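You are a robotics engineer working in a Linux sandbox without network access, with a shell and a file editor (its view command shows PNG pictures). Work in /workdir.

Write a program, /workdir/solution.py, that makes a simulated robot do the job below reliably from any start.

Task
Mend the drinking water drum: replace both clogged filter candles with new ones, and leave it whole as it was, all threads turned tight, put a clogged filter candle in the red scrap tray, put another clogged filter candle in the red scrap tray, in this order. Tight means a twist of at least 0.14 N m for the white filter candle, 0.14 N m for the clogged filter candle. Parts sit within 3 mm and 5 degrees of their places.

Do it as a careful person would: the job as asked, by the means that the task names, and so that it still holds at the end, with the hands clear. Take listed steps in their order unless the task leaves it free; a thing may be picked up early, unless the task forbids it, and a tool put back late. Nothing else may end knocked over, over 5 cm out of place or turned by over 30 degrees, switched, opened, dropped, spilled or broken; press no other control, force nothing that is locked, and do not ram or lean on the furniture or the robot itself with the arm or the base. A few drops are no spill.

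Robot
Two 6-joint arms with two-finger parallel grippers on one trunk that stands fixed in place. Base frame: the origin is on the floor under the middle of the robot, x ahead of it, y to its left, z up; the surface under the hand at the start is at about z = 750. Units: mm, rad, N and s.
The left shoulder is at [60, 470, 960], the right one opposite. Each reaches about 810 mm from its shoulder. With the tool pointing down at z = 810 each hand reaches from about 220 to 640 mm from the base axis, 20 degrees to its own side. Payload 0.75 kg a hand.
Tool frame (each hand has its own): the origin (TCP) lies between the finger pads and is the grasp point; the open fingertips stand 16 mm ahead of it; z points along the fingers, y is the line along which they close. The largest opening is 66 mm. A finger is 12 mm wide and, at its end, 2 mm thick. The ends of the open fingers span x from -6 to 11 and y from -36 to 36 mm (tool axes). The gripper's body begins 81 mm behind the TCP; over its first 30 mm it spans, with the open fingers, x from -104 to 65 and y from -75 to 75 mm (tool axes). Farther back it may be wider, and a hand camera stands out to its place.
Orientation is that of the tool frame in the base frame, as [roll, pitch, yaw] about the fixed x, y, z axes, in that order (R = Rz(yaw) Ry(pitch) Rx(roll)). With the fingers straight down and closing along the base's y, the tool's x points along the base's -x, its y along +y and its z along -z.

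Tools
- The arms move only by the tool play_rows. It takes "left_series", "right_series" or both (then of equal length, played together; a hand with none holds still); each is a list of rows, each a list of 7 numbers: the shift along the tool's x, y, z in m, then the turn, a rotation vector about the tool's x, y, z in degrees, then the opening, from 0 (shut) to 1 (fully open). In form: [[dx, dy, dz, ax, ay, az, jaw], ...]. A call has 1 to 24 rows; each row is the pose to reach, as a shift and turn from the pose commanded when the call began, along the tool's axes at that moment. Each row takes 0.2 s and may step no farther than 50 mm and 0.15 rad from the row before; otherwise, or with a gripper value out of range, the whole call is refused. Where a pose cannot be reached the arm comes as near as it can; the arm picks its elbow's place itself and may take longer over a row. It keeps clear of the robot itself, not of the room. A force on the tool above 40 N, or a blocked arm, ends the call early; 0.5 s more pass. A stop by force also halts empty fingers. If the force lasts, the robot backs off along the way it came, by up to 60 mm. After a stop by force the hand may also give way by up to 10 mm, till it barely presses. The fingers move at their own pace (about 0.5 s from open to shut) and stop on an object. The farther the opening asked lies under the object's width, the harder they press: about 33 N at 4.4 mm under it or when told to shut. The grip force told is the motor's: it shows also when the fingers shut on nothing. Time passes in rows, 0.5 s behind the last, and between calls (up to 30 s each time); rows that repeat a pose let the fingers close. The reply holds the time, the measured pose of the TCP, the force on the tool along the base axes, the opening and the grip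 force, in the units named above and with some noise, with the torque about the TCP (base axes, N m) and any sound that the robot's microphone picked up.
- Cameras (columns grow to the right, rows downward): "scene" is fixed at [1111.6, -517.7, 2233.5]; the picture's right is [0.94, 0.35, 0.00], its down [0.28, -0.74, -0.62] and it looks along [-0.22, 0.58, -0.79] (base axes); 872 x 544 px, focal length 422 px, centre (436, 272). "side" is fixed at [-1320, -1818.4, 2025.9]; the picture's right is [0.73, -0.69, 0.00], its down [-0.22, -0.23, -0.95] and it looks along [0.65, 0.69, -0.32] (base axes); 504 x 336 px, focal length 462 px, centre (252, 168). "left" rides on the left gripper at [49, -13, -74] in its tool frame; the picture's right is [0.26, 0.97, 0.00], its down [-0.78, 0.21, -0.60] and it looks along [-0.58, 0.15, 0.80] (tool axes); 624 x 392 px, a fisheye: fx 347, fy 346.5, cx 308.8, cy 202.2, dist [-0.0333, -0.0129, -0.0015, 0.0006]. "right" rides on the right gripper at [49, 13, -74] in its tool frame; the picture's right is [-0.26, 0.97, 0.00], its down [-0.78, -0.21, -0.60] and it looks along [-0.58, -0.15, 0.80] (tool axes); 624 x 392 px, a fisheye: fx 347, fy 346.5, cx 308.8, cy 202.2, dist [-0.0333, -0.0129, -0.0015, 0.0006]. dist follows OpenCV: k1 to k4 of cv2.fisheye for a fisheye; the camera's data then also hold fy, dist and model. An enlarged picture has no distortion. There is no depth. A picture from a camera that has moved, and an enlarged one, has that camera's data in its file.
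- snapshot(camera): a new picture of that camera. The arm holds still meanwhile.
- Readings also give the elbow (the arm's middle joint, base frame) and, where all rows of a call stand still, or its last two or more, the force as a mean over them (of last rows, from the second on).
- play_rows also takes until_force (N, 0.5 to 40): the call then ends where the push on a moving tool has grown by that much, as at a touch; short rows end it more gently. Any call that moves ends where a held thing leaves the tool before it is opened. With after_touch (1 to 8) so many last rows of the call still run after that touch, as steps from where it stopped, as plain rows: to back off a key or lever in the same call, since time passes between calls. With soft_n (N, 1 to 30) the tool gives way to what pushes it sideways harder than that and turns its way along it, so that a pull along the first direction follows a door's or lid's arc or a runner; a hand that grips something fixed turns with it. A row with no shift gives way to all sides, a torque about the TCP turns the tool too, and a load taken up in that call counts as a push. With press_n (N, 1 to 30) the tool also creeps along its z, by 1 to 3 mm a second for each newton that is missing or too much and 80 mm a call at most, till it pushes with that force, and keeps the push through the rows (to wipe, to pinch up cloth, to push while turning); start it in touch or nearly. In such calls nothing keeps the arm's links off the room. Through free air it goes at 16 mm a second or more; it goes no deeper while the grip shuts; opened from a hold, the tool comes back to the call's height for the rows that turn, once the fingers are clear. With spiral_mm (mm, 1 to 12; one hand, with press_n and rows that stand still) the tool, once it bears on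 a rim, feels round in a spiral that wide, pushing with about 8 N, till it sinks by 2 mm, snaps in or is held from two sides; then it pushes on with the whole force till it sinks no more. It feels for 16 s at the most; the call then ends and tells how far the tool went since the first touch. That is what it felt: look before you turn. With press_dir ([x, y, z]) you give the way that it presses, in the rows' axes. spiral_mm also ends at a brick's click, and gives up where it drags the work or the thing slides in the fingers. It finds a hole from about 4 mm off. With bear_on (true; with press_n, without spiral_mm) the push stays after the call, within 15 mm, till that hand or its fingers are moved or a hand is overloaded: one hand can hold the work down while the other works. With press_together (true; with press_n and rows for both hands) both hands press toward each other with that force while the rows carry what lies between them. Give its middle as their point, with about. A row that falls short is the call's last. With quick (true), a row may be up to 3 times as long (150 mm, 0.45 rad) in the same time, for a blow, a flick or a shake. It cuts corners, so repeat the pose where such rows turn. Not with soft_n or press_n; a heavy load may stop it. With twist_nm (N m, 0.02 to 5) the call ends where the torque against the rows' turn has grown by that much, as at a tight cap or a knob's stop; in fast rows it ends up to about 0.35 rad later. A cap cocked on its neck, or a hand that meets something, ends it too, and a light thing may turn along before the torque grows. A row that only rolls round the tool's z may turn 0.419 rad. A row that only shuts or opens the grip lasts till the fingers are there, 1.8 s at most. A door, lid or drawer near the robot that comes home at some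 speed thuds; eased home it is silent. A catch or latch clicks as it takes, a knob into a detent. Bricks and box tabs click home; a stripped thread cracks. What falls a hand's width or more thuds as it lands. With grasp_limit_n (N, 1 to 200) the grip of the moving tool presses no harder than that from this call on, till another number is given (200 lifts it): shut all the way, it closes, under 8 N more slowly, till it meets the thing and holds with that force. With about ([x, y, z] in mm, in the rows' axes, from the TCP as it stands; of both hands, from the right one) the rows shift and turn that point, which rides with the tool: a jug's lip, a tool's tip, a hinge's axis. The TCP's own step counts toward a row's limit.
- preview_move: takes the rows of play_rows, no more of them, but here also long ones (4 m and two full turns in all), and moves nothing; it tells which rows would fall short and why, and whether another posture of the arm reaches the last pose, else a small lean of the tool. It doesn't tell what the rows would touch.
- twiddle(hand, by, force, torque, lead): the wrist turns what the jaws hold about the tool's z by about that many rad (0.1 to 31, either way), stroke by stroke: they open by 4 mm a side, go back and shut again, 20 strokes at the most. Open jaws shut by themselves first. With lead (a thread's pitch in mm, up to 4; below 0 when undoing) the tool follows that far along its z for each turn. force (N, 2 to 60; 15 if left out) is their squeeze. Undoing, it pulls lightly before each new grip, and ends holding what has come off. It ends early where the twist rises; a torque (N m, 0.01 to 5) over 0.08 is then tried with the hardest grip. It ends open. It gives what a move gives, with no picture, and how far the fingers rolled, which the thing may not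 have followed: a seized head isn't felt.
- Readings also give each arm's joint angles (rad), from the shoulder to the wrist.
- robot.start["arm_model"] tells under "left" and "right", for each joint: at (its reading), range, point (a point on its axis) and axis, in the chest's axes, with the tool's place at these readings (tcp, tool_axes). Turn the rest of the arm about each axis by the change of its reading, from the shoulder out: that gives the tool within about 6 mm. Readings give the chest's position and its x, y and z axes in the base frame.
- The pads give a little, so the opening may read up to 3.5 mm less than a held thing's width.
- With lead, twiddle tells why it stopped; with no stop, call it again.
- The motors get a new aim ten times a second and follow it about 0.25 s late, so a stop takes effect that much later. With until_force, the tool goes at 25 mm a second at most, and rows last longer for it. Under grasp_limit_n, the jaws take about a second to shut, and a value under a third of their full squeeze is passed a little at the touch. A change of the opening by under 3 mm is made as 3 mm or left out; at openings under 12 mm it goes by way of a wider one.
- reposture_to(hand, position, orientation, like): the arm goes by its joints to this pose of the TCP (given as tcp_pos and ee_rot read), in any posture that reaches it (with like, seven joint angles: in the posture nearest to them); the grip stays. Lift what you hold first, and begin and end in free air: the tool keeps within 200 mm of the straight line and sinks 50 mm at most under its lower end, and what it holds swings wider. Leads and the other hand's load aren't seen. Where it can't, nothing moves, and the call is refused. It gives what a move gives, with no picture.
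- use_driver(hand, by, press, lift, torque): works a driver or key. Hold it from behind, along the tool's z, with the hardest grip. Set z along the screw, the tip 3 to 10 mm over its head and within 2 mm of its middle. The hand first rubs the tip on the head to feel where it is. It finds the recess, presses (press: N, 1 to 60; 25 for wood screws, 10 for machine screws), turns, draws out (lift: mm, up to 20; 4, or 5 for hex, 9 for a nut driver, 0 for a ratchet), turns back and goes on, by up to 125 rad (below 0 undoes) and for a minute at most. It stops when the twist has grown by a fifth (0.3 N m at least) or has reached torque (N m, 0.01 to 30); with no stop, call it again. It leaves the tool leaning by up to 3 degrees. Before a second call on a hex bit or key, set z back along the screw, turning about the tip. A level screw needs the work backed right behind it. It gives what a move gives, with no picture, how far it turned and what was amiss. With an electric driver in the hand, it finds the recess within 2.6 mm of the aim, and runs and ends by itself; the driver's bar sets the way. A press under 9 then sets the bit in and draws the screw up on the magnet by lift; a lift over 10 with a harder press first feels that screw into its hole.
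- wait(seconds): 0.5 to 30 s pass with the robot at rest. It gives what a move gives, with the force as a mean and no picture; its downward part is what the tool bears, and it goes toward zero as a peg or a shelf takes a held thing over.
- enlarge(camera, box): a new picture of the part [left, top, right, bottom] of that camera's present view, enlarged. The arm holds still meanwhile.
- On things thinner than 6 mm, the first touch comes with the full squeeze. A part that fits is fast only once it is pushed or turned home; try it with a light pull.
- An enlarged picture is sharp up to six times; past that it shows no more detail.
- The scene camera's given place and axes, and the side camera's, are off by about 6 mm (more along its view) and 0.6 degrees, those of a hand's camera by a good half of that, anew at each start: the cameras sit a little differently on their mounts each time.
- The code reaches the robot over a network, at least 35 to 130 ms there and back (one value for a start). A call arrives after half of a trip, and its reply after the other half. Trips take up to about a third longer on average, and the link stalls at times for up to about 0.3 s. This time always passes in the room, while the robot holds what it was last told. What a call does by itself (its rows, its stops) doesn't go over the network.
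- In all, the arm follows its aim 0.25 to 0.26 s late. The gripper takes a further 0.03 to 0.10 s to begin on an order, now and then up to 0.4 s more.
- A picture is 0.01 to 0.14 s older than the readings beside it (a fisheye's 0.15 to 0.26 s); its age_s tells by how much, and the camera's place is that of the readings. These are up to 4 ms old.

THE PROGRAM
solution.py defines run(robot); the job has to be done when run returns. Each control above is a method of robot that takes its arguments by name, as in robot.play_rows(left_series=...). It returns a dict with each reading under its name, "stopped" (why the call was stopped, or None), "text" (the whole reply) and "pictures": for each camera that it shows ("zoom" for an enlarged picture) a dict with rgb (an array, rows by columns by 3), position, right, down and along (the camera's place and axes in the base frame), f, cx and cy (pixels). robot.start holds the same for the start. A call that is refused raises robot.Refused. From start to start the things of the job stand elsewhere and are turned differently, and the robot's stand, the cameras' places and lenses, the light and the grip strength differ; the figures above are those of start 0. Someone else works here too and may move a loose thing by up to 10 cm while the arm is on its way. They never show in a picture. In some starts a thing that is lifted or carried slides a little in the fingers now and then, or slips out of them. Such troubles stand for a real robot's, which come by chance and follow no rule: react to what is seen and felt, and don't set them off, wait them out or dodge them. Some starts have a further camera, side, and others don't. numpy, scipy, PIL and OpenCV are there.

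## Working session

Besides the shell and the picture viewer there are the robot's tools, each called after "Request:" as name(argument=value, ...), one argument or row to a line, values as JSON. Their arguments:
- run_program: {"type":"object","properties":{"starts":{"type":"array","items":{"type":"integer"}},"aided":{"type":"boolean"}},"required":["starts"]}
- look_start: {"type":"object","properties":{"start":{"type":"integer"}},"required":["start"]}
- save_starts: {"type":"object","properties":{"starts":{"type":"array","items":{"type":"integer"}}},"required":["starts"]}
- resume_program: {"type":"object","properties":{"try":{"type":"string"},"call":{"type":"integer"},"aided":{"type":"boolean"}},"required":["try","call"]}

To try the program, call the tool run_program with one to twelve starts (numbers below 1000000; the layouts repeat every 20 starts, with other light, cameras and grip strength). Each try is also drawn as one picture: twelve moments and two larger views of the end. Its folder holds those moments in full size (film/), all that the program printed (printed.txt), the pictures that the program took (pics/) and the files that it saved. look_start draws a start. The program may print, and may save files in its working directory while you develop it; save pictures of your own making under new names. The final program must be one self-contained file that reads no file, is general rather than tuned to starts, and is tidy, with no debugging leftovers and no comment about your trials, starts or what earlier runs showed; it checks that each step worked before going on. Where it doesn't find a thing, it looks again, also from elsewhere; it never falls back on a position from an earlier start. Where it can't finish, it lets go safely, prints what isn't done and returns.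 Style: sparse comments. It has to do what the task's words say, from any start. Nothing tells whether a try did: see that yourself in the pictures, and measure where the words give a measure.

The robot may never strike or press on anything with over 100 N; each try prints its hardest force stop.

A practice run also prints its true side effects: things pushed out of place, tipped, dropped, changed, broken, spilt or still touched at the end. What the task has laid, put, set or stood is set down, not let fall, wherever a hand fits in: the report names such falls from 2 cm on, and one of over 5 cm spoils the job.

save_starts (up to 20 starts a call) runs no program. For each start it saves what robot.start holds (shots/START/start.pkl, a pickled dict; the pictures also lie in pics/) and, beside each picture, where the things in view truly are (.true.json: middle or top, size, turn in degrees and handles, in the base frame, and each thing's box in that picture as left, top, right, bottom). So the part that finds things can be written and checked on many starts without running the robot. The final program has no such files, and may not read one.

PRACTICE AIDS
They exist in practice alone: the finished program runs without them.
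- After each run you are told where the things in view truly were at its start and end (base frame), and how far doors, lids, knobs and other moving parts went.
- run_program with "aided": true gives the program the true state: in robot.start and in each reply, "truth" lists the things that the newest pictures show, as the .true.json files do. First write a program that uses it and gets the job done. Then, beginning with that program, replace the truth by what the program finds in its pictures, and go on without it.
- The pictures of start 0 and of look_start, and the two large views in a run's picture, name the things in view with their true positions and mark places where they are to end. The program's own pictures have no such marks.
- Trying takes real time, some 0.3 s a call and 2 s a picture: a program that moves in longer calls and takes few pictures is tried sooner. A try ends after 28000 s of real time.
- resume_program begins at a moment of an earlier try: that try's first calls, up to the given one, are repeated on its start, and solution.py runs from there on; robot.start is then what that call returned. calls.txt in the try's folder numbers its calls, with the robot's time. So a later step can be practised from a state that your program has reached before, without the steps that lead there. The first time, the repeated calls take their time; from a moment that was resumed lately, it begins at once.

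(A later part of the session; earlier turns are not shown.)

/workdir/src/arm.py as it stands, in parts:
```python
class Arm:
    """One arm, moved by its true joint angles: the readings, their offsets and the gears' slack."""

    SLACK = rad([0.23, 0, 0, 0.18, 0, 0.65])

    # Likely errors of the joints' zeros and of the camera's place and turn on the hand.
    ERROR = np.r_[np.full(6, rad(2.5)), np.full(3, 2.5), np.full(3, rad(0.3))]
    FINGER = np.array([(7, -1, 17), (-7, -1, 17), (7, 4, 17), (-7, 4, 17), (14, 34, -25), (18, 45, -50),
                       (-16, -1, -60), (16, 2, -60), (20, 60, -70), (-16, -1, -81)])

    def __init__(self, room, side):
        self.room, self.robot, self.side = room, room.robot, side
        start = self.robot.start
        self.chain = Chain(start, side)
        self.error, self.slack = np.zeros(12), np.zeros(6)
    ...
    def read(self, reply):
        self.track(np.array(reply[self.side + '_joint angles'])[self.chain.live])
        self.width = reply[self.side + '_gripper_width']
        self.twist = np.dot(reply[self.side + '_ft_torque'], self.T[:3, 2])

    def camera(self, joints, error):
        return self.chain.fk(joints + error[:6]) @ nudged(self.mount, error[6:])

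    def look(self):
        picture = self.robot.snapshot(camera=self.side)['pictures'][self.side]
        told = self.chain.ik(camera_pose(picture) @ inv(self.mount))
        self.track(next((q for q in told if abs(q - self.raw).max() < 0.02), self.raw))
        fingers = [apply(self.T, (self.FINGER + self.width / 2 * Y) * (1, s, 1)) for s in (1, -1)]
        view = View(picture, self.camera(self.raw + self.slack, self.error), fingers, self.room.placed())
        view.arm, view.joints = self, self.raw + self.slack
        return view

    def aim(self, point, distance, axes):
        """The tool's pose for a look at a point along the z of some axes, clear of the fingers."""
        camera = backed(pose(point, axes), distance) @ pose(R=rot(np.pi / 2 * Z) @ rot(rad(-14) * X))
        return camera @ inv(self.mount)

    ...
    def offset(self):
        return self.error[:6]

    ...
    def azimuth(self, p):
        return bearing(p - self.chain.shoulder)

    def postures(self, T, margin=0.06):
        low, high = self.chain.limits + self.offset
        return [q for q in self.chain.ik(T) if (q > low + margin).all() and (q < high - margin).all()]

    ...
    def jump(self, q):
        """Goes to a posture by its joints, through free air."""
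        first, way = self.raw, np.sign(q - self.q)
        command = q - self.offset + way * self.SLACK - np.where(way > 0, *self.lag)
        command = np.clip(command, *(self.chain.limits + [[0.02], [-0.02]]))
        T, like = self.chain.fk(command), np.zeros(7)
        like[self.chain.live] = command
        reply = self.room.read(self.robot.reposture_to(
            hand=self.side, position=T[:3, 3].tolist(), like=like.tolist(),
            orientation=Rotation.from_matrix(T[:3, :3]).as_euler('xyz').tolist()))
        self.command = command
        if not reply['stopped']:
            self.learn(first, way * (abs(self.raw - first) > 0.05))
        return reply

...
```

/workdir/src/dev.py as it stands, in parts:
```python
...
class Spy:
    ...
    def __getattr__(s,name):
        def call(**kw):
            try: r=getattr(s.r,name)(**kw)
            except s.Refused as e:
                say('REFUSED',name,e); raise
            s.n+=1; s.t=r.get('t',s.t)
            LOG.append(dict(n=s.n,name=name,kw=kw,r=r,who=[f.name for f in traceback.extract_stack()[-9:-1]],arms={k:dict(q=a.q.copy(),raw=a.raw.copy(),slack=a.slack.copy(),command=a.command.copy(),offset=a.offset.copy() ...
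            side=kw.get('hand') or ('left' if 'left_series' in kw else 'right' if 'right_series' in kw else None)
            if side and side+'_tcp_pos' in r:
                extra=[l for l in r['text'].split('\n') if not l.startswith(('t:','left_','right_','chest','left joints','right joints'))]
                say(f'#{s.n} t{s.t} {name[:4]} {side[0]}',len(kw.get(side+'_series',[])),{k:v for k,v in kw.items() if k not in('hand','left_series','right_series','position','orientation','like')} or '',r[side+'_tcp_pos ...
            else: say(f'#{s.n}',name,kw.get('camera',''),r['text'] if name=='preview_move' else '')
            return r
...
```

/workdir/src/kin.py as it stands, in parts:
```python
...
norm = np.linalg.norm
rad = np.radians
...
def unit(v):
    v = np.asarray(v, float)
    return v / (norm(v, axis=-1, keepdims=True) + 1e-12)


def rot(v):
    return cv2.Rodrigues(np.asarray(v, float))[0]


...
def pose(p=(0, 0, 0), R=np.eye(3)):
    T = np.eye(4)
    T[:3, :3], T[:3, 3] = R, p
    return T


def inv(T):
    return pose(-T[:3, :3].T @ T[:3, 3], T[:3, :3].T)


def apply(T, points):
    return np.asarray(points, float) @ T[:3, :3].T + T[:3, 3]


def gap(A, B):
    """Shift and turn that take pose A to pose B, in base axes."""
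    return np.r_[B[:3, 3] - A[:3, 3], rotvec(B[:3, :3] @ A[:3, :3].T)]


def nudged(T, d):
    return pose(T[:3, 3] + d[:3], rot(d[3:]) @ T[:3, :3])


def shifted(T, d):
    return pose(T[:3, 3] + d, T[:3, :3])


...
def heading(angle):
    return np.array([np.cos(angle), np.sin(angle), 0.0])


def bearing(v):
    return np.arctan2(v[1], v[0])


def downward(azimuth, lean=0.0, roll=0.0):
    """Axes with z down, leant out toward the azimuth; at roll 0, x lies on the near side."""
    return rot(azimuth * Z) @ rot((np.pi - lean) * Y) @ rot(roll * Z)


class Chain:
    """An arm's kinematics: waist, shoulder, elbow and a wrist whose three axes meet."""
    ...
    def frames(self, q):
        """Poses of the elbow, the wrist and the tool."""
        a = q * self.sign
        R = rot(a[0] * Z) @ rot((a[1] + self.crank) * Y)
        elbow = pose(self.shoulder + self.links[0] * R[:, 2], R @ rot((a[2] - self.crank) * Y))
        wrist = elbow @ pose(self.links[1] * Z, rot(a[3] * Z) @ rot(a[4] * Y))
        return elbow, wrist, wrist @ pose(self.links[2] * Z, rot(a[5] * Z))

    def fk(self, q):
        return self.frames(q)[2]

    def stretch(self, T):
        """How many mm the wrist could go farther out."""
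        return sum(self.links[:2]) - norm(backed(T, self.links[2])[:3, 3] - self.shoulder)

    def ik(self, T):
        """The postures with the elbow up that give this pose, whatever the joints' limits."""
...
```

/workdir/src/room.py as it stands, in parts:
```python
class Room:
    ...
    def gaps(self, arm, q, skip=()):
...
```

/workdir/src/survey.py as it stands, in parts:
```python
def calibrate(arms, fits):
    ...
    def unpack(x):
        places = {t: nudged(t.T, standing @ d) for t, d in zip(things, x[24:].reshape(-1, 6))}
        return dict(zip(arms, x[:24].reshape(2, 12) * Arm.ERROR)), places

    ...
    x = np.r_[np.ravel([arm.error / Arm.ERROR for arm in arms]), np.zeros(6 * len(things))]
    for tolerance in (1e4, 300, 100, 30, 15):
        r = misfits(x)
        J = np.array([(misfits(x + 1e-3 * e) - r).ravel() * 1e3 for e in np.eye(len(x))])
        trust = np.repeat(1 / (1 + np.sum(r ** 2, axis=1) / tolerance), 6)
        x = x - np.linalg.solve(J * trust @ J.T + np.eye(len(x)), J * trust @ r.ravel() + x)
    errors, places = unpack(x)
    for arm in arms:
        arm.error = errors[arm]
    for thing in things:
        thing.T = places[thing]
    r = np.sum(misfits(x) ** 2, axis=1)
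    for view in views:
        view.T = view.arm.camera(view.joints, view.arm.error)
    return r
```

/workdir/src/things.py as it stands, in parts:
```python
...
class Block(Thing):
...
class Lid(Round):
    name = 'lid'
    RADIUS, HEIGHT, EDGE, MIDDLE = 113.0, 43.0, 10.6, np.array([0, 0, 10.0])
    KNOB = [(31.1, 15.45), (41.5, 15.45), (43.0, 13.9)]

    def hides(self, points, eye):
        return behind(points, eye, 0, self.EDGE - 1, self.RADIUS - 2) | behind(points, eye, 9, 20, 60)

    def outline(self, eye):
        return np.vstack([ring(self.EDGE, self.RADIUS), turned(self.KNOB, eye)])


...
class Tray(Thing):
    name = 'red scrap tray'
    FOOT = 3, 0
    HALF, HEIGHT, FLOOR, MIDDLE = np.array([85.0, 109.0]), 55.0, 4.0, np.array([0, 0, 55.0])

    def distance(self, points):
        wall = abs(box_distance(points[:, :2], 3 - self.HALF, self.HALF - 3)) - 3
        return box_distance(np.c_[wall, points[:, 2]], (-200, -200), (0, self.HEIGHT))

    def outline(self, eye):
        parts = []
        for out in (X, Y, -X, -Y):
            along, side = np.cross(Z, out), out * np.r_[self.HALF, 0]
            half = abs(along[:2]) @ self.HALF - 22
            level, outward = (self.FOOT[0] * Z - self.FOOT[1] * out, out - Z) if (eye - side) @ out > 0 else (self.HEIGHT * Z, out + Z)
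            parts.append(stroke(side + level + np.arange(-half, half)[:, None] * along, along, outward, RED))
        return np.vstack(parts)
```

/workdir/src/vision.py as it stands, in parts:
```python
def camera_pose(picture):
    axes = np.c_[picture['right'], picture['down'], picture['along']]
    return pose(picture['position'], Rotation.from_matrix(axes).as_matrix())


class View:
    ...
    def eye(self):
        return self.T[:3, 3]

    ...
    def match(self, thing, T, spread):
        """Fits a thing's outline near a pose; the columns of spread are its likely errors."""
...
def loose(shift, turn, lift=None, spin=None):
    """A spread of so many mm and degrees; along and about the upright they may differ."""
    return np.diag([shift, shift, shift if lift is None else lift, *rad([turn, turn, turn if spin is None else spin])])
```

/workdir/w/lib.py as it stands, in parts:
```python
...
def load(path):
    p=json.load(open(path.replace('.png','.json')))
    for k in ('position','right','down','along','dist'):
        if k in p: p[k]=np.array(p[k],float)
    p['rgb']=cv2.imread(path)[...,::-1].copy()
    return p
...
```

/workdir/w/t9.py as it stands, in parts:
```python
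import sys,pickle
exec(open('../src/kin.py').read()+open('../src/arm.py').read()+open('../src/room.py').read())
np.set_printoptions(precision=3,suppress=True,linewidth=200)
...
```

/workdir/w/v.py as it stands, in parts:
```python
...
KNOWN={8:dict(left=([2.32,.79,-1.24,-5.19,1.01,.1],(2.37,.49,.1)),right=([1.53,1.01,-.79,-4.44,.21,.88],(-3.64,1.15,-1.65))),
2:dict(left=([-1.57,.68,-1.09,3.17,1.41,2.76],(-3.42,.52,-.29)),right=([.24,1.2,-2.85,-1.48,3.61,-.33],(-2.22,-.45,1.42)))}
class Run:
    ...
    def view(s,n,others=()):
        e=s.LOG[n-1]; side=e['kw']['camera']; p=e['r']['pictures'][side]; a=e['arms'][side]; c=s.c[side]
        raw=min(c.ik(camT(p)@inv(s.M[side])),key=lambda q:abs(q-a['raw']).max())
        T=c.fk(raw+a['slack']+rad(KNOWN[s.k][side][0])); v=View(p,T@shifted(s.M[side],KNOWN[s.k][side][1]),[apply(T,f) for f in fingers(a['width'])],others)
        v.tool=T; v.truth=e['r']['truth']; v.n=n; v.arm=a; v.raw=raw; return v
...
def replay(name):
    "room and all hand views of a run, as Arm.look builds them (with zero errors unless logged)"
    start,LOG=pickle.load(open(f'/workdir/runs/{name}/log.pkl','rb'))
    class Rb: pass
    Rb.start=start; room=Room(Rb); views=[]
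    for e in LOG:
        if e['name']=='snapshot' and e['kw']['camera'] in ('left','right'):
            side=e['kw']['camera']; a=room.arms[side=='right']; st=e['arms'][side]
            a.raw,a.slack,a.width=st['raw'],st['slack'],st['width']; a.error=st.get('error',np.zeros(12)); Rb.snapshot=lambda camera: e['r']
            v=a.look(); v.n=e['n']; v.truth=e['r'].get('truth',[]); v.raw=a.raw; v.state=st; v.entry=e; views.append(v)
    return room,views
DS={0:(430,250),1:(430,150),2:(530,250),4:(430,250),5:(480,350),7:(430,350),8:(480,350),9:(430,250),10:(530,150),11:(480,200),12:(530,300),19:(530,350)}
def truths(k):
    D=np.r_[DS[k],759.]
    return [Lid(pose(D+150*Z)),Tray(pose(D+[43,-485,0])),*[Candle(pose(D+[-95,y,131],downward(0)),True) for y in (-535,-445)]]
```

```bash
cd /workdir/w; export OMP_NUM_THREADS=2; cat > t18.py <<'E'
from v import *
C=pickle.load(open('cal.pkl','rb'))
def skew(v): return np.cross(np.eye(3),v).T
rows=[]
for ki,(k,d) in enumerate(C.items()):
    T=truths(k)
    for r in d['rows']:
        s=int(r['side']=='right'); c=Chain.__new__(Chain); c.__dict__=d['chains'][s]; err=d['err'][s]; M=d['mounts'][s]
        def cam(e,c=c): return c.fk(r['raw']+r['slack']+e[:6])@nudged(M,e[6:])
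        E=cam(err); Jc=np.array([gap(E,cam(err+1e-5*u))/1e-5 for u in np.eye(12)]).T
        Jl=[]
        for i in range(3):
            c2=Chain.__new__(Chain); c2.__dict__=dict(c.__dict__); c2.links=tuple(np.array(c.links)+np.eye(3)[i]); Jl.append(gap(E,cam(err,c2)))
        el,wr,tl=c.frames(r['raw']+err[:6]); h=heading(bearing(wr[:3,3]-c.shoulder))
        Ls=[];bs=[];Ss=[];Zs=[]
        for ti,FT,I in r['fits']:
            th=T[ti]; FT=E@inv(r['T'])@FT; mid=pose(th.MIDDLE); R=np.kron(np.eye(2),(E@inv(r['T']))[:3,:3]); I=R@I@R.T
            g=gap(th.T@mid,FT@mid)
            if ti!=1: g[3:]=np.cross(th.T[:3,2],FT[:3,2])
            lev=np.eye(6); u=(FT@mid)[:3,3]-E[:3,3]; lev[:3,3:]=-skew(u)
            N=loose(.4,.1); I=I@np.linalg.inv(np.eye(6)+N@N@I); w,V=np.linalg.eigh((I+I.T)/2); W=np.sqrt(np.maximum(w,0))[:,None]*V.T
            S=np.zeros((6,6)); S[:3,min(ti,2)]=u; S[2,3+min(ti,2)]=-1
            Ls.append(W@lev); bs.append(W@g); Ss.append(W@S)
        if Ls: rows.append(dict(k=k,ki=ki,s=s,L=np.vstack(Ls),b=np.concatenate(bs),S=np.vstack(Ss),Jc=Jc,Jl=np.array(Jl).T,err=err,raw=r['raw'],slack=r['slack'],lag=r['raw']-r['cmd'],el=el,wr=wr,tl=tl,h=h,c=c,n=r['n']))
def feats(r):
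    "joint-space features: name -> 6-vector"
    sg=r['c'].sign; h=r['h']; el,wr,tl=r['el'],r['wr'],r['tl']; F={}; e=np.eye(6); sh=r['c'].shoulder
    for j in (0,3,5): F[f'slack{j}']=e[j]*r['slack'][j]
    for j in range(6): F[f'sgn{j}']=e[j]*np.sign(r['lag'][j]-rad([0,1.1,.25,0,.07,0])[j])*rad(1)
    u=rad(1)/300
    F['s_el']=e[1]*u*((el[:3,3]-sh)@h); F['s_fore']=e[1]*u*((wr[:3,3]-el[:3,3])@h); F['s_hand']=e[1]*u*((tl[:3,3]-wr[:3,3])@h)
    F['e_fore']=e[2]*u*((wr[:3,3]-el[:3,3])@h); F['e_hand']=e[2]*u*((tl[:3,3]-wr[:3,3])@h)
    com=apply(tl,[-10,0,-110])-wr[:3,3]; tq=np.cross(com,-Z)/90
    t3=tq@el[:3,2]*sg[3]; t4=tq@wr[:3,1]*sg[4]
    F['t3']=e[3]*rad(1)*t3; F['t4']=e[4]*rad(1)*t4; F['t3s']=e[3]*rad(1)*np.tanh(t3*8); F['t4s']=e[4]*rad(1)*np.tanh(t4*8)
    for j in range(6):
        F[f'gain{j}']=e[j]*rad(1)*r['raw'][j]
    return F
def solve(names,own=(),links=0,noise=rad([.1,.1,.1,.15,.15,.2]),pr=True):
    n=len(names); m=12+len(own)+3*(links>0); N=24*m+6+n; H=np.zeros((N,N)); g=np.zeros(N); blocks=[]; ll=0
    P=np.r_[np.tile(np.r_[Arm.ERROR,[.4]*len(own),[links]*3*(links>0)],24),[.03]*3,[3]*3,[2]*n]; x0=np.zeros(N)
    for r in rows:
        F=feats(r); i=(r['ki']*2+r['s'])*m; A=np.zeros((len(r['b']),N)); LJ=r['L']@r['Jc']
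        A[:,i:i+12]=LJ; x0[i:i+12]=r['err']
        for a,o in enumerate(own): A[:,i+12+a]=LJ[:,:6]@F[o]
        if links: A[:,i+m-3:i+m]=r['L']@r['Jl']
        A[:,24*m:24*m+6]=r['S']
        for a,o in enumerate(names): A[:,24*m+6+a]=LJ[:,:6]@F[o]
        G=LJ[:,:6]*noise; Wi=np.linalg.inv(np.eye(len(G))+G@G.T); blocks.append((A,r['b'],Wi,G))
    x=np.zeros(N)
    for it in range(5):
        H=np.diag(1/P**2); g=(x0+x)/P**2; chi=[]
        for A,b,Wi,G in blocks:
            res=b+A@x; c=res@Wi@res; chi.append(c); w=1/(1+c/(25 if it else 500)); nz=np.flatnonzero(abs(A).sum(0)); a=A[:,nz]; H[np.ix_(nz,nz)]+=w*a.T@Wi@a; g[nz]+=w*a.T@Wi@res
        x=x-np.linalg.solve(H,g)
    sd=np.sqrt(np.diag(np.linalg.inv(H))); chi=np.array(chi); cost=np.sum(25*np.log(1+chi/25))+np.sum(((x+x0)/P)**2)+np.linalg.slogdet(H*np.outer(P,P))[1]
    dq=np.array([-np.degrees(noise*(G.T@Wi@(b+A@x))) for A,b,Wi,G in blocks])
    print('cost',cost.round(),'med',np.median(chi).round(1),'scale%',x[24*m:24*m+3]*100,'z',x[24*m+3:24*m+6],'dq rms',dq.std(0))
    if pr: print('   ',{o:(round(x[24*m+6+a],2),round(sd[24*m+6+a],2)) for a,o in enumerate(names)})
    return (x+x0)[:24*m].reshape(24,m),dq,chi
if __name__=='__main__':
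    al=list(feats(rows[0]))
    solve([]); solve(al[:3]); solve(al[:9]); solve(al[:3]+al[9:14]); solve(al[:18]); solve(al)
    solve(al[:18],links=1,pr=0); solve(al[:18],own=al[:3],pr=0); solve(al[:18],own=al[18:],pr=0); solve(al[:18],own=['s_el','e_fore'],pr=0)
E
python t18.py | sed 's/np.float64//g'
```

```text
cost 5670.0 med 15.7 scale% [ 1.15 -0.74  0.39] z [1.79 0.46 1.75] dq rms [0.17 0.11 0.08 0.15 0.24 0.28]
    {}
cost 5570.0 med 14.9 scale% [ 1.23 -0.75  0.42] z [1.2  0.16 1.35] dq rms [0.16 0.11 0.08 0.14 0.24 0.27]
    {'slack0': ((-0.63), (0.06)), 'slack3': ((0.55), (0.12)), 'slack5': ((0.02), (0.04))}
cost 5609.0 med 14.9 scale% [ 1.21 -0.76  0.41] z [1.31 0.28 1.48] dq rms [0.16 0.11 0.08 0.14 0.24 0.27]
    {'slack0': ((-0.67), (0.08)), 'slack3': ((0.4), (0.14)), 'slack5': ((0.03), (0.05)), 'sgn0': ((0.01), (0.02)), 'sgn1': ((0.04), (0.01)), 'sgn2': ((0.0), (0.02)), 'sgn3': ((0.05), (0.03)), 'sgn4': ((0.01), (0.02)), 'sgn5': ((-0.01), (0.03))}
cost 5576.0 med 14.6 scale% [ 1.2  -0.75  0.41] z [1.28 0.23 1.44] dq rms [0.15 0.11 0.08 0.14 0.24 0.27]
    {'slack0': ((-0.62), (0.06)), 'slack3': ((0.55), (0.12)), 'slack5': ((0.02), (0.04)), 's_el': ((-0.14), (0.05)), 's_fore': ((-0.3), (0.32)), 's_hand': ((-0.07), (0.12)), 'e_fore': ((0.62), (0.39)), 'e_hand': ((0.36), (0.17))}
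cost 5619.0 med 14.1 scale% [ 1.15 -0.76  0.41] z [1.07 0.16 1.38] dq rms [0.15 0.11 0.08 0.14 0.24 0.27]
    {'slack0': ((-0.69), (0.08)), 'slack3': ((0.45), (0.14)), 'slack5': ((0.05), (0.05)), 'sgn0': ((0.01), (0.02)), 'sgn1': ((0.03), (0.01)), 'sgn2': ((0.02), (0.02)), 'sgn3': ((0.01), (0.03)), 'sgn4': ((0.05), (0.03)), 'sgn5': ((-0.03), (0.03)), 's_el': ((-0.07), (0.06)), 's_fore': ((-0.33), (0.32)), 's_hand': ((0.0), (0.12)), 'e_fore': ((0.59), (0.39)), 'e_hand': ((0.36), (0.17)), 't3': ((0.37), (0.16)), 't4': ((-0.79), (0.19)), 't3s': ((-0.06), (0.07)), 't4s': ((0.16), (0.06))}
cost 5646.0 med 14.6 scale% [ 1.11 -0.77  0.4 ] z [1.29 0.37 1.65] dq rms [0.15 0.11 0.08 0.14 0.24 0.27]
    {'slack0': ((-0.67), (0.08)), 'slack3': ((0.5), (0.15)), 'slack5': ((0.05), (0.05)), 'sgn0': ((0.01), (0.02)), 'sgn1': ((0.02), (0.01)), 'sgn2': ((0.0), (0.02)), 'sgn3': ((0.01), (0.03)), 'sgn4': ((0.06), (0.03)), 'sgn5': ((-0.03), (0.03)), 's_el': ((-1.05), (0.63)), 's_fore': ((-0.24), (0.33)), 's_hand': ((-0.15), (0.13)), 'e_fore': ((0.39), (0.4)), 'e_hand': ((0.65), (0.2)), 't3': ((0.36), (0.16)), 't4': ((-0.81), (0.19)), 't3s': ((-0.07), (0.07)), 't4s': ((0.17), (0.06)), 'gain0': ((0.02), (0.06)), 'gain1': ((0.73), (0.56)), 'gain2': ((-0.27), (0.07)), 'gain3': ((0.01), (0.02)), 'gain4': ((0.02), (0.04)), 'gain5': ((0.01), (0.02))}
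cost 5178.0 med 11.5 scale% [ 1.22 -0.78  0.41] z [1.19 0.08 1.22] dq rms [0.11 0.11 0.06 0.12 0.19 0.23]
cost 5569.0 med 14.0 scale% [ 1.15 -0.76  0.42] z [1.04 0.04 1.27] dq rms [0.14 0.11 0.08 0.13 0.23 0.25]
cost 5484.0 med 11.8 scale% [ 1.03 -0.77  0.44] z [1.8  0.36 1.55] dq rms [0.11 0.11 0.06 0.11 0.21 0.25]
cost 5608.0 med 13.9 scale% [ 1.14 -0.76  0.42] z [1.12 0.17 1.39] dq rms [0.16 0.1  0.07 0.14 0.24 0.27]
```

```bash
cd /workdir/w; export OMP_NUM_THREADS=2; cat > t19.py <<'E'
from t18 import *
def extra(r):
    "camera twist (at the eye) for per-arm geometry faults: name -> (6-vector, prior)"
    F={}; E=(r['tl'])[:3,3]; c=r['c']; eye=apply(r['tl'],[49,13*c.sign[0],-74]); el,wr,tl=r['el'],r['wr'],r['tl']
    def turn(a,p): return np.r_[np.cross(a,eye-p),a]*rad(.3)
    def sh(a): return np.r_[a,0,0,0]*2.
    for n,a in zip('xyz',np.eye(3)): F['b'+n]=sh(a)
    F['tx']=turn(X,c.shoulder); F['ty']=turn(Y,c.shoulder)
    for i in range(3): F[f'l{i}']=r['Jl'][:,i]*2
    h=r['h']; up=unit(el[:3,3]-c.shoulder)
    F['rad']=sh(h); F['tan']=sh(np.cross(Z,h)); F['shtilt']=turn(h,c.shoulder)
    F['eltw']=turn(up,c.shoulder); F['eltilt']=turn(np.cross(up,el[:3,1]),el[:3,3]); F['elx']=sh(el[:3,0]); F['foryaw']=turn(el[:3,0],el[:3,3])
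    F['wy']=sh(wr[:3,1]); F['wx']=sh(wr[:3,0]); F['wtilt']=turn(wr[:3,0],wr[:3,3])
    f=feats(r)
    for o in f: F[o]=r['Jc'][:,:6]@f[o]*.4
    return F
for r in rows: r['X']=extra(r); r['F']=feats(r)
def solve2(names,own,noise=rad([.1,.1,.1,.15,.15,.2]),pr=False):
    n=len(names); m=12+len(own); N=24*m+6+n; blocks=[]
    P=np.r_[np.tile(np.r_[Arm.ERROR,[1]*len(own)],24),[.03]*3,[3]*3,[2]*n]; x0=np.zeros(N)
    for r in rows:
        i=(r['ki']*2+r['s'])*m; LJ=r['L']@r['Jc']; x0[i:i+12]=r['err']
        A=np.column_stack([LJ]+[r['L']@r['X'][o] for o in own]+[r['S']]+[LJ[:,:6]@r['F'][o] for o in names]); nz=np.r_[i:i+m,24*m:N]
        G=LJ[:,:6]*noise; Wi=np.linalg.inv(np.eye(len(G))+G@G.T); blocks.append((A,nz,r['b'],Wi,G))
    x=np.zeros(N)
    for it in range(4):
        H=np.diag(1/P**2); g=(x0+x)/P**2; chi=[]
        for A,nz,b,Wi,G in blocks:
            res=b+A@x[nz]; c=res@Wi@res; chi.append(c); w=1/(1+c/(25 if it else 500)); H[np.ix_(nz,nz)]+=w*A.T@Wi@A; g[nz]+=w*A.T@Wi@res
        x=x-np.linalg.solve(H,g)
    chi=np.array(chi); cost=np.sum(25*np.log(1+chi/25))+np.sum(((x+x0)/P)**2)+np.linalg.slogdet(H*np.outer(P,P))[1]-sum(np.linalg.slogdet(b[3])[1] for b in blocks)
    dq=np.array([-np.degrees(noise*(G.T@Wi@(b+A@x[nz]))) for A,nz,b,Wi,G in blocks])
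    if pr: print(own,'cost',cost.round(),'med',np.median(chi).round(1),'scale%',x[24*m:24*m+3]*100,'z',x[24*m+3:24*m+6],'dq rms',dq.std(0),dict(zip(names,x[24*m+6:].round(2).tolist())))
    return cost,(x+x0)[:24*m].reshape(24,m),dq
if __name__=='__main__':
    names=['slack0','slack3','slack5']; own=[]; solve2(names,own,pr=1)
    for it in range(7):
        c={o:solve2(names,own+[o])[0] for o in rows[0]['X'] if o not in own}; b=sorted(c,key=c.get); print([(o,int(c[o])) for o in b[:5]]); own.append(b[0])
    c,x,dq=solve2(names,own,pr=1); print(np.c_[np.degrees(x[:,:6]),x[:,6:9],x[:,12:]])
E
python t19.py
```

```text
[] cost 7055.0 med 15.1 scale% [ 1.23 -0.75  0.42] z [1.2  0.17 1.36] dq rms [0.16 0.11 0.08 0.14 0.24 0.27] {'slack0': -0.63, 'slack3': 0.55, 'slack5': 0.02}
[('bx', 6428), ('rad', 6569), ('l1', 6624), ('l0', 6631), ('by', 6748)]
[('by', 6087), ('tan', 6269), ('l0', 6295), ('rad', 6300), ('shtilt', 6314)]
[('rad', 6063), ('l1', 6073), ('tan', 6075), ('shtilt', 6076), ('l0', 6076)]
[('tan', 6049), ('shtilt', 6050), ('bz', 6056), ('e_hand', 6056), ('foryaw', 6057)]
[('foryaw', 6041), ('bz', 6041), ('e_hand', 6044), ('l0', 6046), ('slack0', 6047)]
[('bz', 6033), ('e_hand', 6036), ('l0', 6038), ('shtilt', 6039), ('slack0', 6041)]
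[('e_hand', 6030), ('slack0', 6032), ('shtilt', 6032), ('e_fore', 6034), ('s_fore', 6035)]
['bx', 'by', 'rad', 'tan', 'foryaw', 'bz', 'e_hand'] cost 6031.0 med 7.4 scale% [ 1.27 -0.79  0.42] z [1.31 0.02 1.12] dq rms [0.09 0.07 0.05 0.09 0.14 0.18] {'slack0': -0.67, 'slack3': 0.46, 'slack5': 0.08}
[[-0.47  0.04  0.03  0.52 -0.07  1.47 -0.37 -0.84  0.88 -0.53 -0.48  0.31 -0.33  0.5   0.96  0.74]
 [-0.47 -0.15 -0.32  2.8  -0.48 -3.76  1.87 -1.12 -1.48 -0.92 -1.76  0.02 -0.23  0.8  -0.36 -0.1 ]
 [ 0.62  0.29  0.45 -1.68 -1.73  0.39  2.97 -0.83 -3.9  -0.55 -0.04 -0.69 -0.25  0.37  1.59  0.12]
 [ 0.61 -0.23 -0.25 -1.4   1.23  0.45 -0.75  1.31 -2.79  0.35 -0.71  1.22  1.3   0.49 -0.17 -0.25]
 [-0.83 -0.13  0.24  3.27  0.91  3.08 -2.21 -1.2   0.85  1.51  0.69  1.01  1.26  0.2   0.8  -1.23]
 [ 0.2  -0.09  0.16 -1.73  1.79 -0.21  1.04 -0.58 -2.17  2.75  0.59  0.7   0.58 -0.01  0.05  0.22]
 [-1.78 -0.02 -0.18  2.88  2.23  0.62 -0.24 -3.2   1.27  1.04 -0.87  0.75 -1.31 -0.94  0.59  0.47]
 [ 1.09  0.21 -0.88 -0.22 -0.5   3.94  5.3   2.58 -2.58  0.64 -1.43 -1.87 -0.35  0.64 -0.95  1.2 ]
 [-0.94 -0.07  0.16  2.84  1.56  0.72  1.91  2.93 -0.46  2.24  0.46  1.16 -0.51 -0.72  0.46  0.31]
 [-0.91 -0.06  0.29  2.11  1.23 -0.29 -2.73 -1.2  -2.18  2.47 -0.55  1.13  0.06 -1.44  0.42  0.67]
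 [-1.06 -0.48  0.6   1.02  1.27  0.52  2.31 -1.52  2.2   0.38 -1.4   1.76 -1.32 -0.77  0.33 -1.36]
 [ 1.63 -0.23 -0.23 -2.75 -0.96 -2.01  4.03 -0.94 -4.07 -0.61 -0.49  0.83  0.05  0.15 -1.04  0.27]
 [ 1.77 -0.03  0.19 -5.14  0.04 -1.08  4.89  0.61 -3.76  1.41 -0.61  0.52 -0.65 -0.31 -0.45  0.32]
 [ 1.29 -0.37  1.15 -4.39 -0.47  0.84 -2.6   1.18  1.96  1.4   0.82  0.47  0.44  0.32  0.24  0.24]
 [ 1.11  0.72 -0.9  -4.49 -0.66 -2.05 -0.94 -0.59  1.82 -0.42  1.19  0.09 -1.63  1.52 -0.11  1.55]
 [ 0.71  0.31 -0.45 -1.38 -0.21 -0.57 -2.85 -3.13  1.69 -0.67  0.11  0.16  0.29  1.37 -0.13  0.32]
 [-0.19 -0.13  0.35  0.15 -1.56 -0.7  -1.96  0.68 -1.87 -2.5  -0.15  0.23 -0.42  0.1   0.32 -0.46]
 [-0.42  0.15 -0.45  1.37 -1.21  1.08  0.   -0.93  0.02 -1.56  0.26 -1.26 -0.1   0.33 -0.76  0.32]
 [-0.14  0.24 -0.26  0.27 -0.28  0.61 -0.57 -1.55  1.3   0.1  -0.38 -0.16  0.75  0.72  0.08  0.35]
 [ 0.4  -0.21 -0.24 -1.52  0.59 -1.64  2.44 -3.04 -4.64  1.    0.03  0.6   0.08  0.02 -0.67  0.38]
 [-0.78 -0.15  0.35  0.07  0.79 -3.01 -1.17 -1.02 -0.52 -0.16 -2.07  1.49 -1.64 -1.48  0.44 -0.09]
 [ 1.51  0.27 -0.72 -1.83 -1.58 -1.6   2.91  0.47 -2.48 -1.39 -1.88 -0.9  -0.7   0.03 -0.86  0.08]
 [ 1.43  0.45 -0.91 -3.22 -2.11 -2.28  0.48  0.08 -2.24 -3.31 -0.05 -1.36  0.43  0.59 -1.02  0.1 ]
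 [-0.64 -0.1   0.06 -0.76 -0.08 -0.03 -0.18 -0.78  0.55 -2.07  2.63 -0.22  0.96  0.76 -0.3  -0.04]]
```

```bash
cd /workdir
python - <<'E'
s=open('src/things.py').read()
s=s.replace("113.0, 43.0, 10.6,","114.0, 43.0, 11.2,").replace("[(31.1, 15.45), (41.5, 15.45), (43.0, 13.9)]","[(31.9, 15.6), (42.4, 15.6), (43.9, 14.0)]")
s=s.replace("np.array([85.0, 109.0])","np.array([84.4, 108.3])").replace("23.4","23.5").replace("25.8","25.9")
open('src/things.py','w').write(s)
s=open('src/arm.py').read()
s=s.replace("[0.23, 0, 0, 0.18, 0, 0.65]","[0.1, 0, 0, 0.26, 0, 0.7]")
s=s.replace("zeros and of the camera's place and turn on the hand.","zeros, of the camera's place and turn on the hand, and of the arm's stand.").replace("np.full(3, rad(0.3))]","np.full(3, rad(0.3)), 3, 3, 1]").replace("np.zeros(12)","np.zeros(15)")
s=s.replace('''        return self.chain.fk(joints + error[:6]) @ nudged(self.mount, error[6:])
''','''        return shifted(self.chain.fk(joints + error[:6]) @ nudged(self.mount, error[6:12]), (error - self.error)[12:])

    def correct(self, error):
        self.chain.shoulder = self.chain.shoulder + (error - self.error)[12:]
        self.error = error
''')
s=s.replace("self.chain.ik(camera_pose(picture) @ inv(self.mount))","self.chain.ik(shifted(camera_pose(picture) @ inv(self.mount), self.error[12:]))")
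s=s.replace("position=T[:3, 3].tolist()","position=(T[:3, 3] - self.error[12:]).tolist()")
open('src/arm.py','w').write(s)
s=open('src/survey.py').read()
s=s.replace("x[24:]","x[30:]").replace("x[:24].reshape(2, 12)","x[:30].reshape(2, 15)").replace("arm.error = errors[arm]","arm.correct(errors[arm])")
open('src/survey.py','w').write(s)
s=open('w/v.py').read()
s=s.replace("a.error=st.get('error',np.zeros(12))","a.correct(st.get('error',np.zeros(15)))")
open('w/v.py','w').write(s)
s=open('src/dev.py').read()
s=s.replace("offset=a.offset.copy(),","offset=a.offset.copy(),error=a.error.copy(),")
open('src/dev.py','w').write(s)
E
cd w; cat > t20.py <<'E'
from v import *
C=pickle.load(open('cal.pkl','rb'))
room,_=replay('012_start10'); L,R=room.arms
# TCP error of the offsets alone at typical postures
import t19
c,x,dq=t19.solve2(['slack0','slack3','slack5'],['bx','by','bz'])
for P in ([300,300,850],[450,250,850],[400,400,900],[300,150,1057],[550,250,850]):
    E=[]
    for i,e in enumerate(x):
        a=room.arms[i%2]; p=np.array(P)*[1,1-2*(i%2),1.]; q=a.postures(pose(p,downward(a.azimuth(p))))[0]; d=gap(a.chain.fk(q),a.chain.fk(q+e[:6]))[:3]; h=heading(a.azimuth(p)); E.append([d@h,d@np.cross(Z,h),d[2]])
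    print(P,np.std(E,0))
print(np.degrees(x[:,:6]).std(0),x[:,6:9].std(0),np.degrees(x[:,9:12]).std(0),x[:,12:].std(0)*2)
def J(a,q,cam=True):
    f=(lambda e:a.camera(q,e)) if cam else (lambda e:a.chain.fk(q+e[:6]))
    E=f(np.zeros(15)); return E,np.array([gap(E,f(1e-4*u))/1e-4 for u in np.eye(15)]).T
def info(a,q,p):
    E,j=J(a,q); lev=np.eye(6); lev[:3,3:]=np.cross(np.eye(3),p-E[:3,3]); A=np.c_[lev@j*Arm.ERROR,np.eye(6)@loose(100,.1,.7,20)]
    G=lev@j[:,:6]*rad([.1,.08,.06,.1,.15,.2]); N=loose(.6,.3,1.,.5 if a is R else 50); return A.T@np.linalg.solve(G@G.T+N@N,A)
for k in (10,7,19,1):
  T=truths(k); room.things=room.things[:3]+T+[Block(pose(np.r_[DS[k],759]+[219,0,0],rot(rad(30)*Y)),(0,-416,-200),(200,4,305))]
  for a,p in ((L,T[0].p+10*Z),(R,T[1].p+[-50,0,50])):
    (R if a is L else L).raw=np.r_[0.2,-0.6,1.4,0,1.5,0]
    rng=np.random.default_rng(0); O=[]
    for _ in range(1200):
        G=a.aim(p,rng.uniform(210,320),downward(rng.uniform(-np.pi,np.pi),rng.uniform(0,.8),rng.uniform(-np.pi,np.pi)))
        O+=[q for q in a.postures(G,.15) if q[4]>.4 and abs(q[3])<1.6 and a.chain.stretch(G)>15 and room.gaps(a,q).min()>55]
    O=O[:80]; I=[info(a,q,p) for q in O]
    for mode in 'gm':
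        H=np.eye(21); S=[]; out=[]
        for n in range(8):
            if mode=='g': i=np.argmax([np.linalg.slogdet(H+m)[1] for m in I])
            else: i=np.argmax([min([norm((q-s)*[2,2,2,1,1.5,.6]) for s in S] or [-abs(q[3])-abs(q[5])]) for q in O])
            S.append(O[i]); H=H+I[i]; Cv=np.linalg.inv(H)[:15,:15]*np.outer(Arm.ERROR,Arm.ERROR)
            if n in (3,5,7):
                q=a.postures(pose(p*[1,1,0]+[-40,0,888],downward(a.azimuth(p))))[0]; j=J(a,q,False)[1]; j2=J(a,np.r_[.6,.3,1.3,1.2,1,0],False)[1]
                out.append(f'{np.degrees(np.sqrt(np.diag(j@Cv@j.T))[3:5]).max():.2f} {np.degrees(np.sqrt(np.diag(j2@Cv@j2.T))[3:5]).max():.2f} {np.sqrt(np.diag(Cv))[6:9].round(1)}')
        print(k,a.side,len(O),mode,' | '.join(out))
E
python t20.py
```

```text
Traceback (most recent call last):
  File "/workdir/w/t20.py", line 6, in <module>
    c,x,dq=t19.solve2(['slack0','slack3','slack5'],['bx','by','bz'])
           ~~~~~~~~~~^^^^^^^^^^^^^^^^^^^^^^^^^^^^^^^^^^^^^^^^^^^^^^^
  File "/workdir/w/t19.py", line 27, in solve2
    H=np.diag(1/P**2); g=(x0+x)/P**2; chi=[]
                         ~~~~~~^~~~~
ValueError: operands could not be broadcast together with shapes (369,) (441,) 
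```

```bash
cd /workdir/w; sed -i 's/np.r_\[Arm.ERROR,/np.r_[Arm.ERROR[:12],/' t19.py t18.py; python t20.py
```

```text
[300, 300, 850] [4.97 2.69 1.37]
[450, 250, 850] [4.76 3.45 1.74]
[400, 400, 900] [4.8  3.18 1.62]
[300, 150, 1057] [4.39 3.68 1.88]
[550, 250, 850] [4.55 4.14 1.99]
[1.01 0.21 0.4  2.37 1.17 1.75] [2.38 1.53 2.12] [0.19 0.19 0.03] [3.64 2.63 1.35]
10 left 80 g 0.23 0.40 [0.8 0.9 0.9] | 0.18 0.37 [0.7 0.8 0.8] | 0.16 0.36 [0.6 0.7 0.7]
10 left 80 m 0.23 0.44 [0.8 1.1 1.1] | 0.16 0.38 [0.6 0.9 0.9] | 0.15 0.37 [0.6 0.7 0.8]
10 right 80 g 0.22 0.42 [0.8 0.9 0.8] | 0.16 0.38 [0.6 0.8 0.7] | 0.15 0.37 [0.6 0.7 0.6]
10 right 80 m 0.19 0.44 [1.  0.9 1.1] | 0.15 0.40 [0.7 0.8 0.8] | 0.13 0.38 [0.6 0.7 0.7]
7 left 80 g 0.21 0.39 [0.8 0.9 1. ] | 0.16 0.38 [0.6 0.8 0.6] | 0.15 0.36 [0.6 0.7 0.6]
7 left 80 m 0.18 0.45 [0.8 1.3 0.9] | 0.15 0.39 [0.7 0.9 0.7] | 0.13 0.37 [0.6 0.8 0.6]
7 right 80 g 0.21 0.45 [0.8 0.9 0.9] | 0.15 0.39 [0.6 0.8 0.7] | 0.14 0.36 [0.5 0.7 0.6]
7 right 80 m 0.18 0.43 [0.7 1.  0.9] | 0.16 0.41 [0.6 0.8 0.7] | 0.14 0.38 [0.6 0.7 0.6]
19 left 80 g 0.21 0.39 [0.8 0.9 0.8] | 0.17 0.37 [0.6 0.8 0.7] | 0.15 0.36 [0.6 0.7 0.6]
19 left 80 m 0.21 0.40 [0.8 0.9 0.8] | 0.17 0.39 [0.7 0.9 0.7] | 0.15 0.38 [0.6 0.7 0.6]
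19 right 80 g 0.21 0.44 [0.7 0.9 0.8] | 0.16 0.37 [0.6 0.8 0.7] | 0.14 0.36 [0.6 0.7 0.6]
19 right 80 m 0.19 0.42 [0.8 1.  1. ] | 0.16 0.39 [0.7 0.8 0.8] | 0.14 0.37 [0.6 0.7 0.7]
1 left 80 g 0.21 0.43 [0.8 1.  0.8] | 0.19 0.38 [0.7 0.8 0.7] | 0.14 0.36 [0.6 0.7 0.6]
1 left 80 m 0.20 0.43 [0.8 0.9 0.8] | 0.17 0.41 [0.7 0.8 0.7] | 0.15 0.37 [0.6 0.7 0.6]
1 right 80 g 0.20 0.50 [0.7 0.9 0.9] | 0.15 0.39 [0.6 0.8 0.7] | 0.14 0.36 [0.6 0.7 0.5]
1 right 80 m 0.19 0.47 [0.9 0.9 1.2] | 0.15 0.40 [0.7 0.8 0.6] | 0.13 0.38 [0.6 0.7 0.6]
```

```bash
cd /workdir/w; cat > t21.py <<'E'
from v import *
P=[]
for n in range(20):
    for f in glob.glob(f'/workdir/shots/{n}/pics/*scene.true.json'):
        o=[o for o in json.load(open(f))['things'] if o['name']=='drum lid'][0]['centre']; P.append((n,int(o[0]),int(o[1]),int(np.hypot(o[0]-60,o[1]-520))))
print(P)
E=pickle.load(open('err8.pkl','rb'))[0]; KNOWN[8]['left']=(np.degrees(E[:6]),E[6:9])
r=Run('011_start8')
for n in (2,13,20,196,207,214,217,219,225,228,230,234,239,241,245):
    v=r.view(n); o=[o for o in v.truth if o['name']=='drum lid'][0]; T=pose(np.array(o['centre'])-21.2*Z); f=v.match(Lid(T),T,loose(5,3)); d=[o['centre'] for o in v.truth if o['name']=='filter drum']
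    print(n,round(f.support,2),o['centre'],o['tilt'],d,'err',apply(f.T,21.2*Z)-o['centre'],'tilt',np.degrees(f.T[:2,2]),'hold',apply(inv(v.tool)@f.T,37*Z),np.degrees((inv(v.tool)@f.T)[:2,2]),'tcp',v.tool[:3,3],np.degrees(v.arm['slack'][[0,3,5]]))
E
python t21.py
```

```text
[(0, 430, 250, 458), (1, 430, 150, 523), (2, 530, 250, 542), (3, 430, 150, 523), (4, 430, 250, 458), (5, 480, 350, 453), (6, 430, 200, 489), (7, 430, 350, 407), (8, 480, 350, 453), (9, 430, 250, 458), (10, 530, 150, 598), (11, 480, 200, 528), (12, 530, 300, 518), (13, 430, 150, 523), (14, 430, 200, 489), (15, 480, 150, 559), (16, 530, 300, 518), (17, 430, 250, 458), (18, 530, 250, 542), (19, 530, 350, 499)]
2 0.79 [480.0, 350.0, 930.0] 0 [[480.0, 350.0, 838.0]] err [-0.27  2.21 -1.13] tilt [-0.08  0.6 ] hold [26.34 -2.43 74.84] [-24.1    0.67] tcp [ 472.17  355.33 1023.64] [0.23 0.18 0.65]
13 0.81 [480.0, 349.0, 930.0] 0 [[480.0, 350.0, 838.0]] err [-1.36  3.96 -0.03] tilt [0.18 0.03] hold [-2.72  0.79 10.48] [-24.6   -0.08] tcp [471.73 352.69 954.08] [-0.23  0.18 -0.65]
20 0.92 [653.0, 521.0, 780.0] 0 [[480.0, 350.0, 838.0]] err [-0.83  2.79 -0.53] tilt [0.07 0.4 ] hold [-1.99  0.91 10.38] [-25.42   0.56] tcp [645.75 523.41 803.69] [-0.23  0.05  0.42]
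196 0.85 [653.0, 521.0, 780.0] 0 [[497.0, 345.0, 838.0]] err [ 2.31  2.05 -7.59] tilt [-0.09  0.26] hold [22.08  0.37 75.7 ] [-24.31   0.38] tcp [643.02 523.49 866.1 ] [ 0.23 -0.18  0.65]
207 0.89 [653.0, 528.0, 781.0] 0 [[497.0, 345.0, 838.0]] err [-0.27 -1.77 -1.1 ] tilt [0.26 0.5 ] hold [-0.25  0.72 14.5 ] [-24.69   0.8 ] tcp [646.33 526.07 808.69] [0.23 0.18 0.65]
214 0.77 [497.0, 344.0, 943.0] 1 [[497.0, 345.0, 838.0]] err [-1.32  5.46 -0.41] tilt [-0.   0.9] hold [-0.22  0.73 14.51] [-24.38   0.7 ] tcp [489.26 349.52 971.41] [-0.23 -0.18 -0.65]
217 0.78 [503.0, 347.0, 943.0] 0 [[497.0, 345.0, 838.0]] err [-1.86  3.96 -0.39] tilt [0.24 0.46] hold [-0.18  0.71 14.48] [-24.39   0.69] tcp [494.88 350.79 971.46] [-0.23  0.18 -0.65]
219 0.68 [506.0, 344.0, 935.0] 4 [[498.0, 345.0, 838.0]] err [-0.7   4.23 -1.01] tilt [-3.83  0.42] hold [-0.21  0.7  14.37] [-22.38  -0.29] tcp [497.53 348.29 962.49] [-0.23  0.18 -0.65]
225 0.73 [500.0, 349.0, 943.0] 5 [[498.0, 345.0, 838.0]] err [-2.22  0.99 -0.17] tilt [-4.87  0.09] hold [-0.33  0.69 14.42] [-19.98  -0.21] tcp [489.95 349.81 971.47] [ 0.23 -0.16  0.65]
228 0.73 [501.0, 343.0, 942.0] 5 [[498.0, 345.0, 838.0]] err [-1.63  3.33 -1.1 ] tilt [-4.8   0.15] hold [-0.29  0.7  14.39] [-19.95  -0.21] tcp [491.62 346.16 969.54] [-0.23  0.18 -0.65]
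230 0.69 [504.0, 341.0, 935.0] 4 [[498.0, 345.0, 838.0]] err [-1.26  2.71 -0.95] tilt [-2.78  2.09] hold [-0.23  0.72 14.13] [-23.31   1.17] tcp [495.34 344.21 962.32] [-0.12  0.18 -0.65]
234 0.75 [497.0, 344.0, 942.0] 3 [[497.0, 345.0, 838.0]] err [-1.5   5.35 -0.18] tilt [-1.89  1.5 ] hold [-0.26  0.7  14.15] [-22.51   1.07] tcp [488.7  349.58 970.31] [-0.23 -0.18 -0.65]
239 0.77 [499.0, 349.0, 942.0] 3 [[497.0, 345.0, 838.0]] err [-1.79  1.23 -0.97] tilt [-1.92  1.47] hold [-0.28  0.69 14.18] [-22.49   1.04] tcp [490.37 350.47 969.53] [ 0.23 -0.18 -0.65]
241 0.78 [500.0, 347.0, 935.0] 2 [[497.0, 345.0, 838.0]] err [-0.59  4.16 -1.14] tilt [-1.57 -1.42] hold [-0.38  0.73 13.31] [-24.37  -1.71] tcp [492.63 350.59 961.38] [-0.23  0.18 -0.65]
245 0.77 [497.0, 345.0, 930.0] 0 [[497.0, 345.0, 838.0]] err [-1.01  4.57  0.69] tilt [0.08 0.34] hold [30.02  0.91 77.22] [-24.91   0.06] tcp [ 489.53  349.64 1029.09] [-0.23 -0.18  0.65]
```

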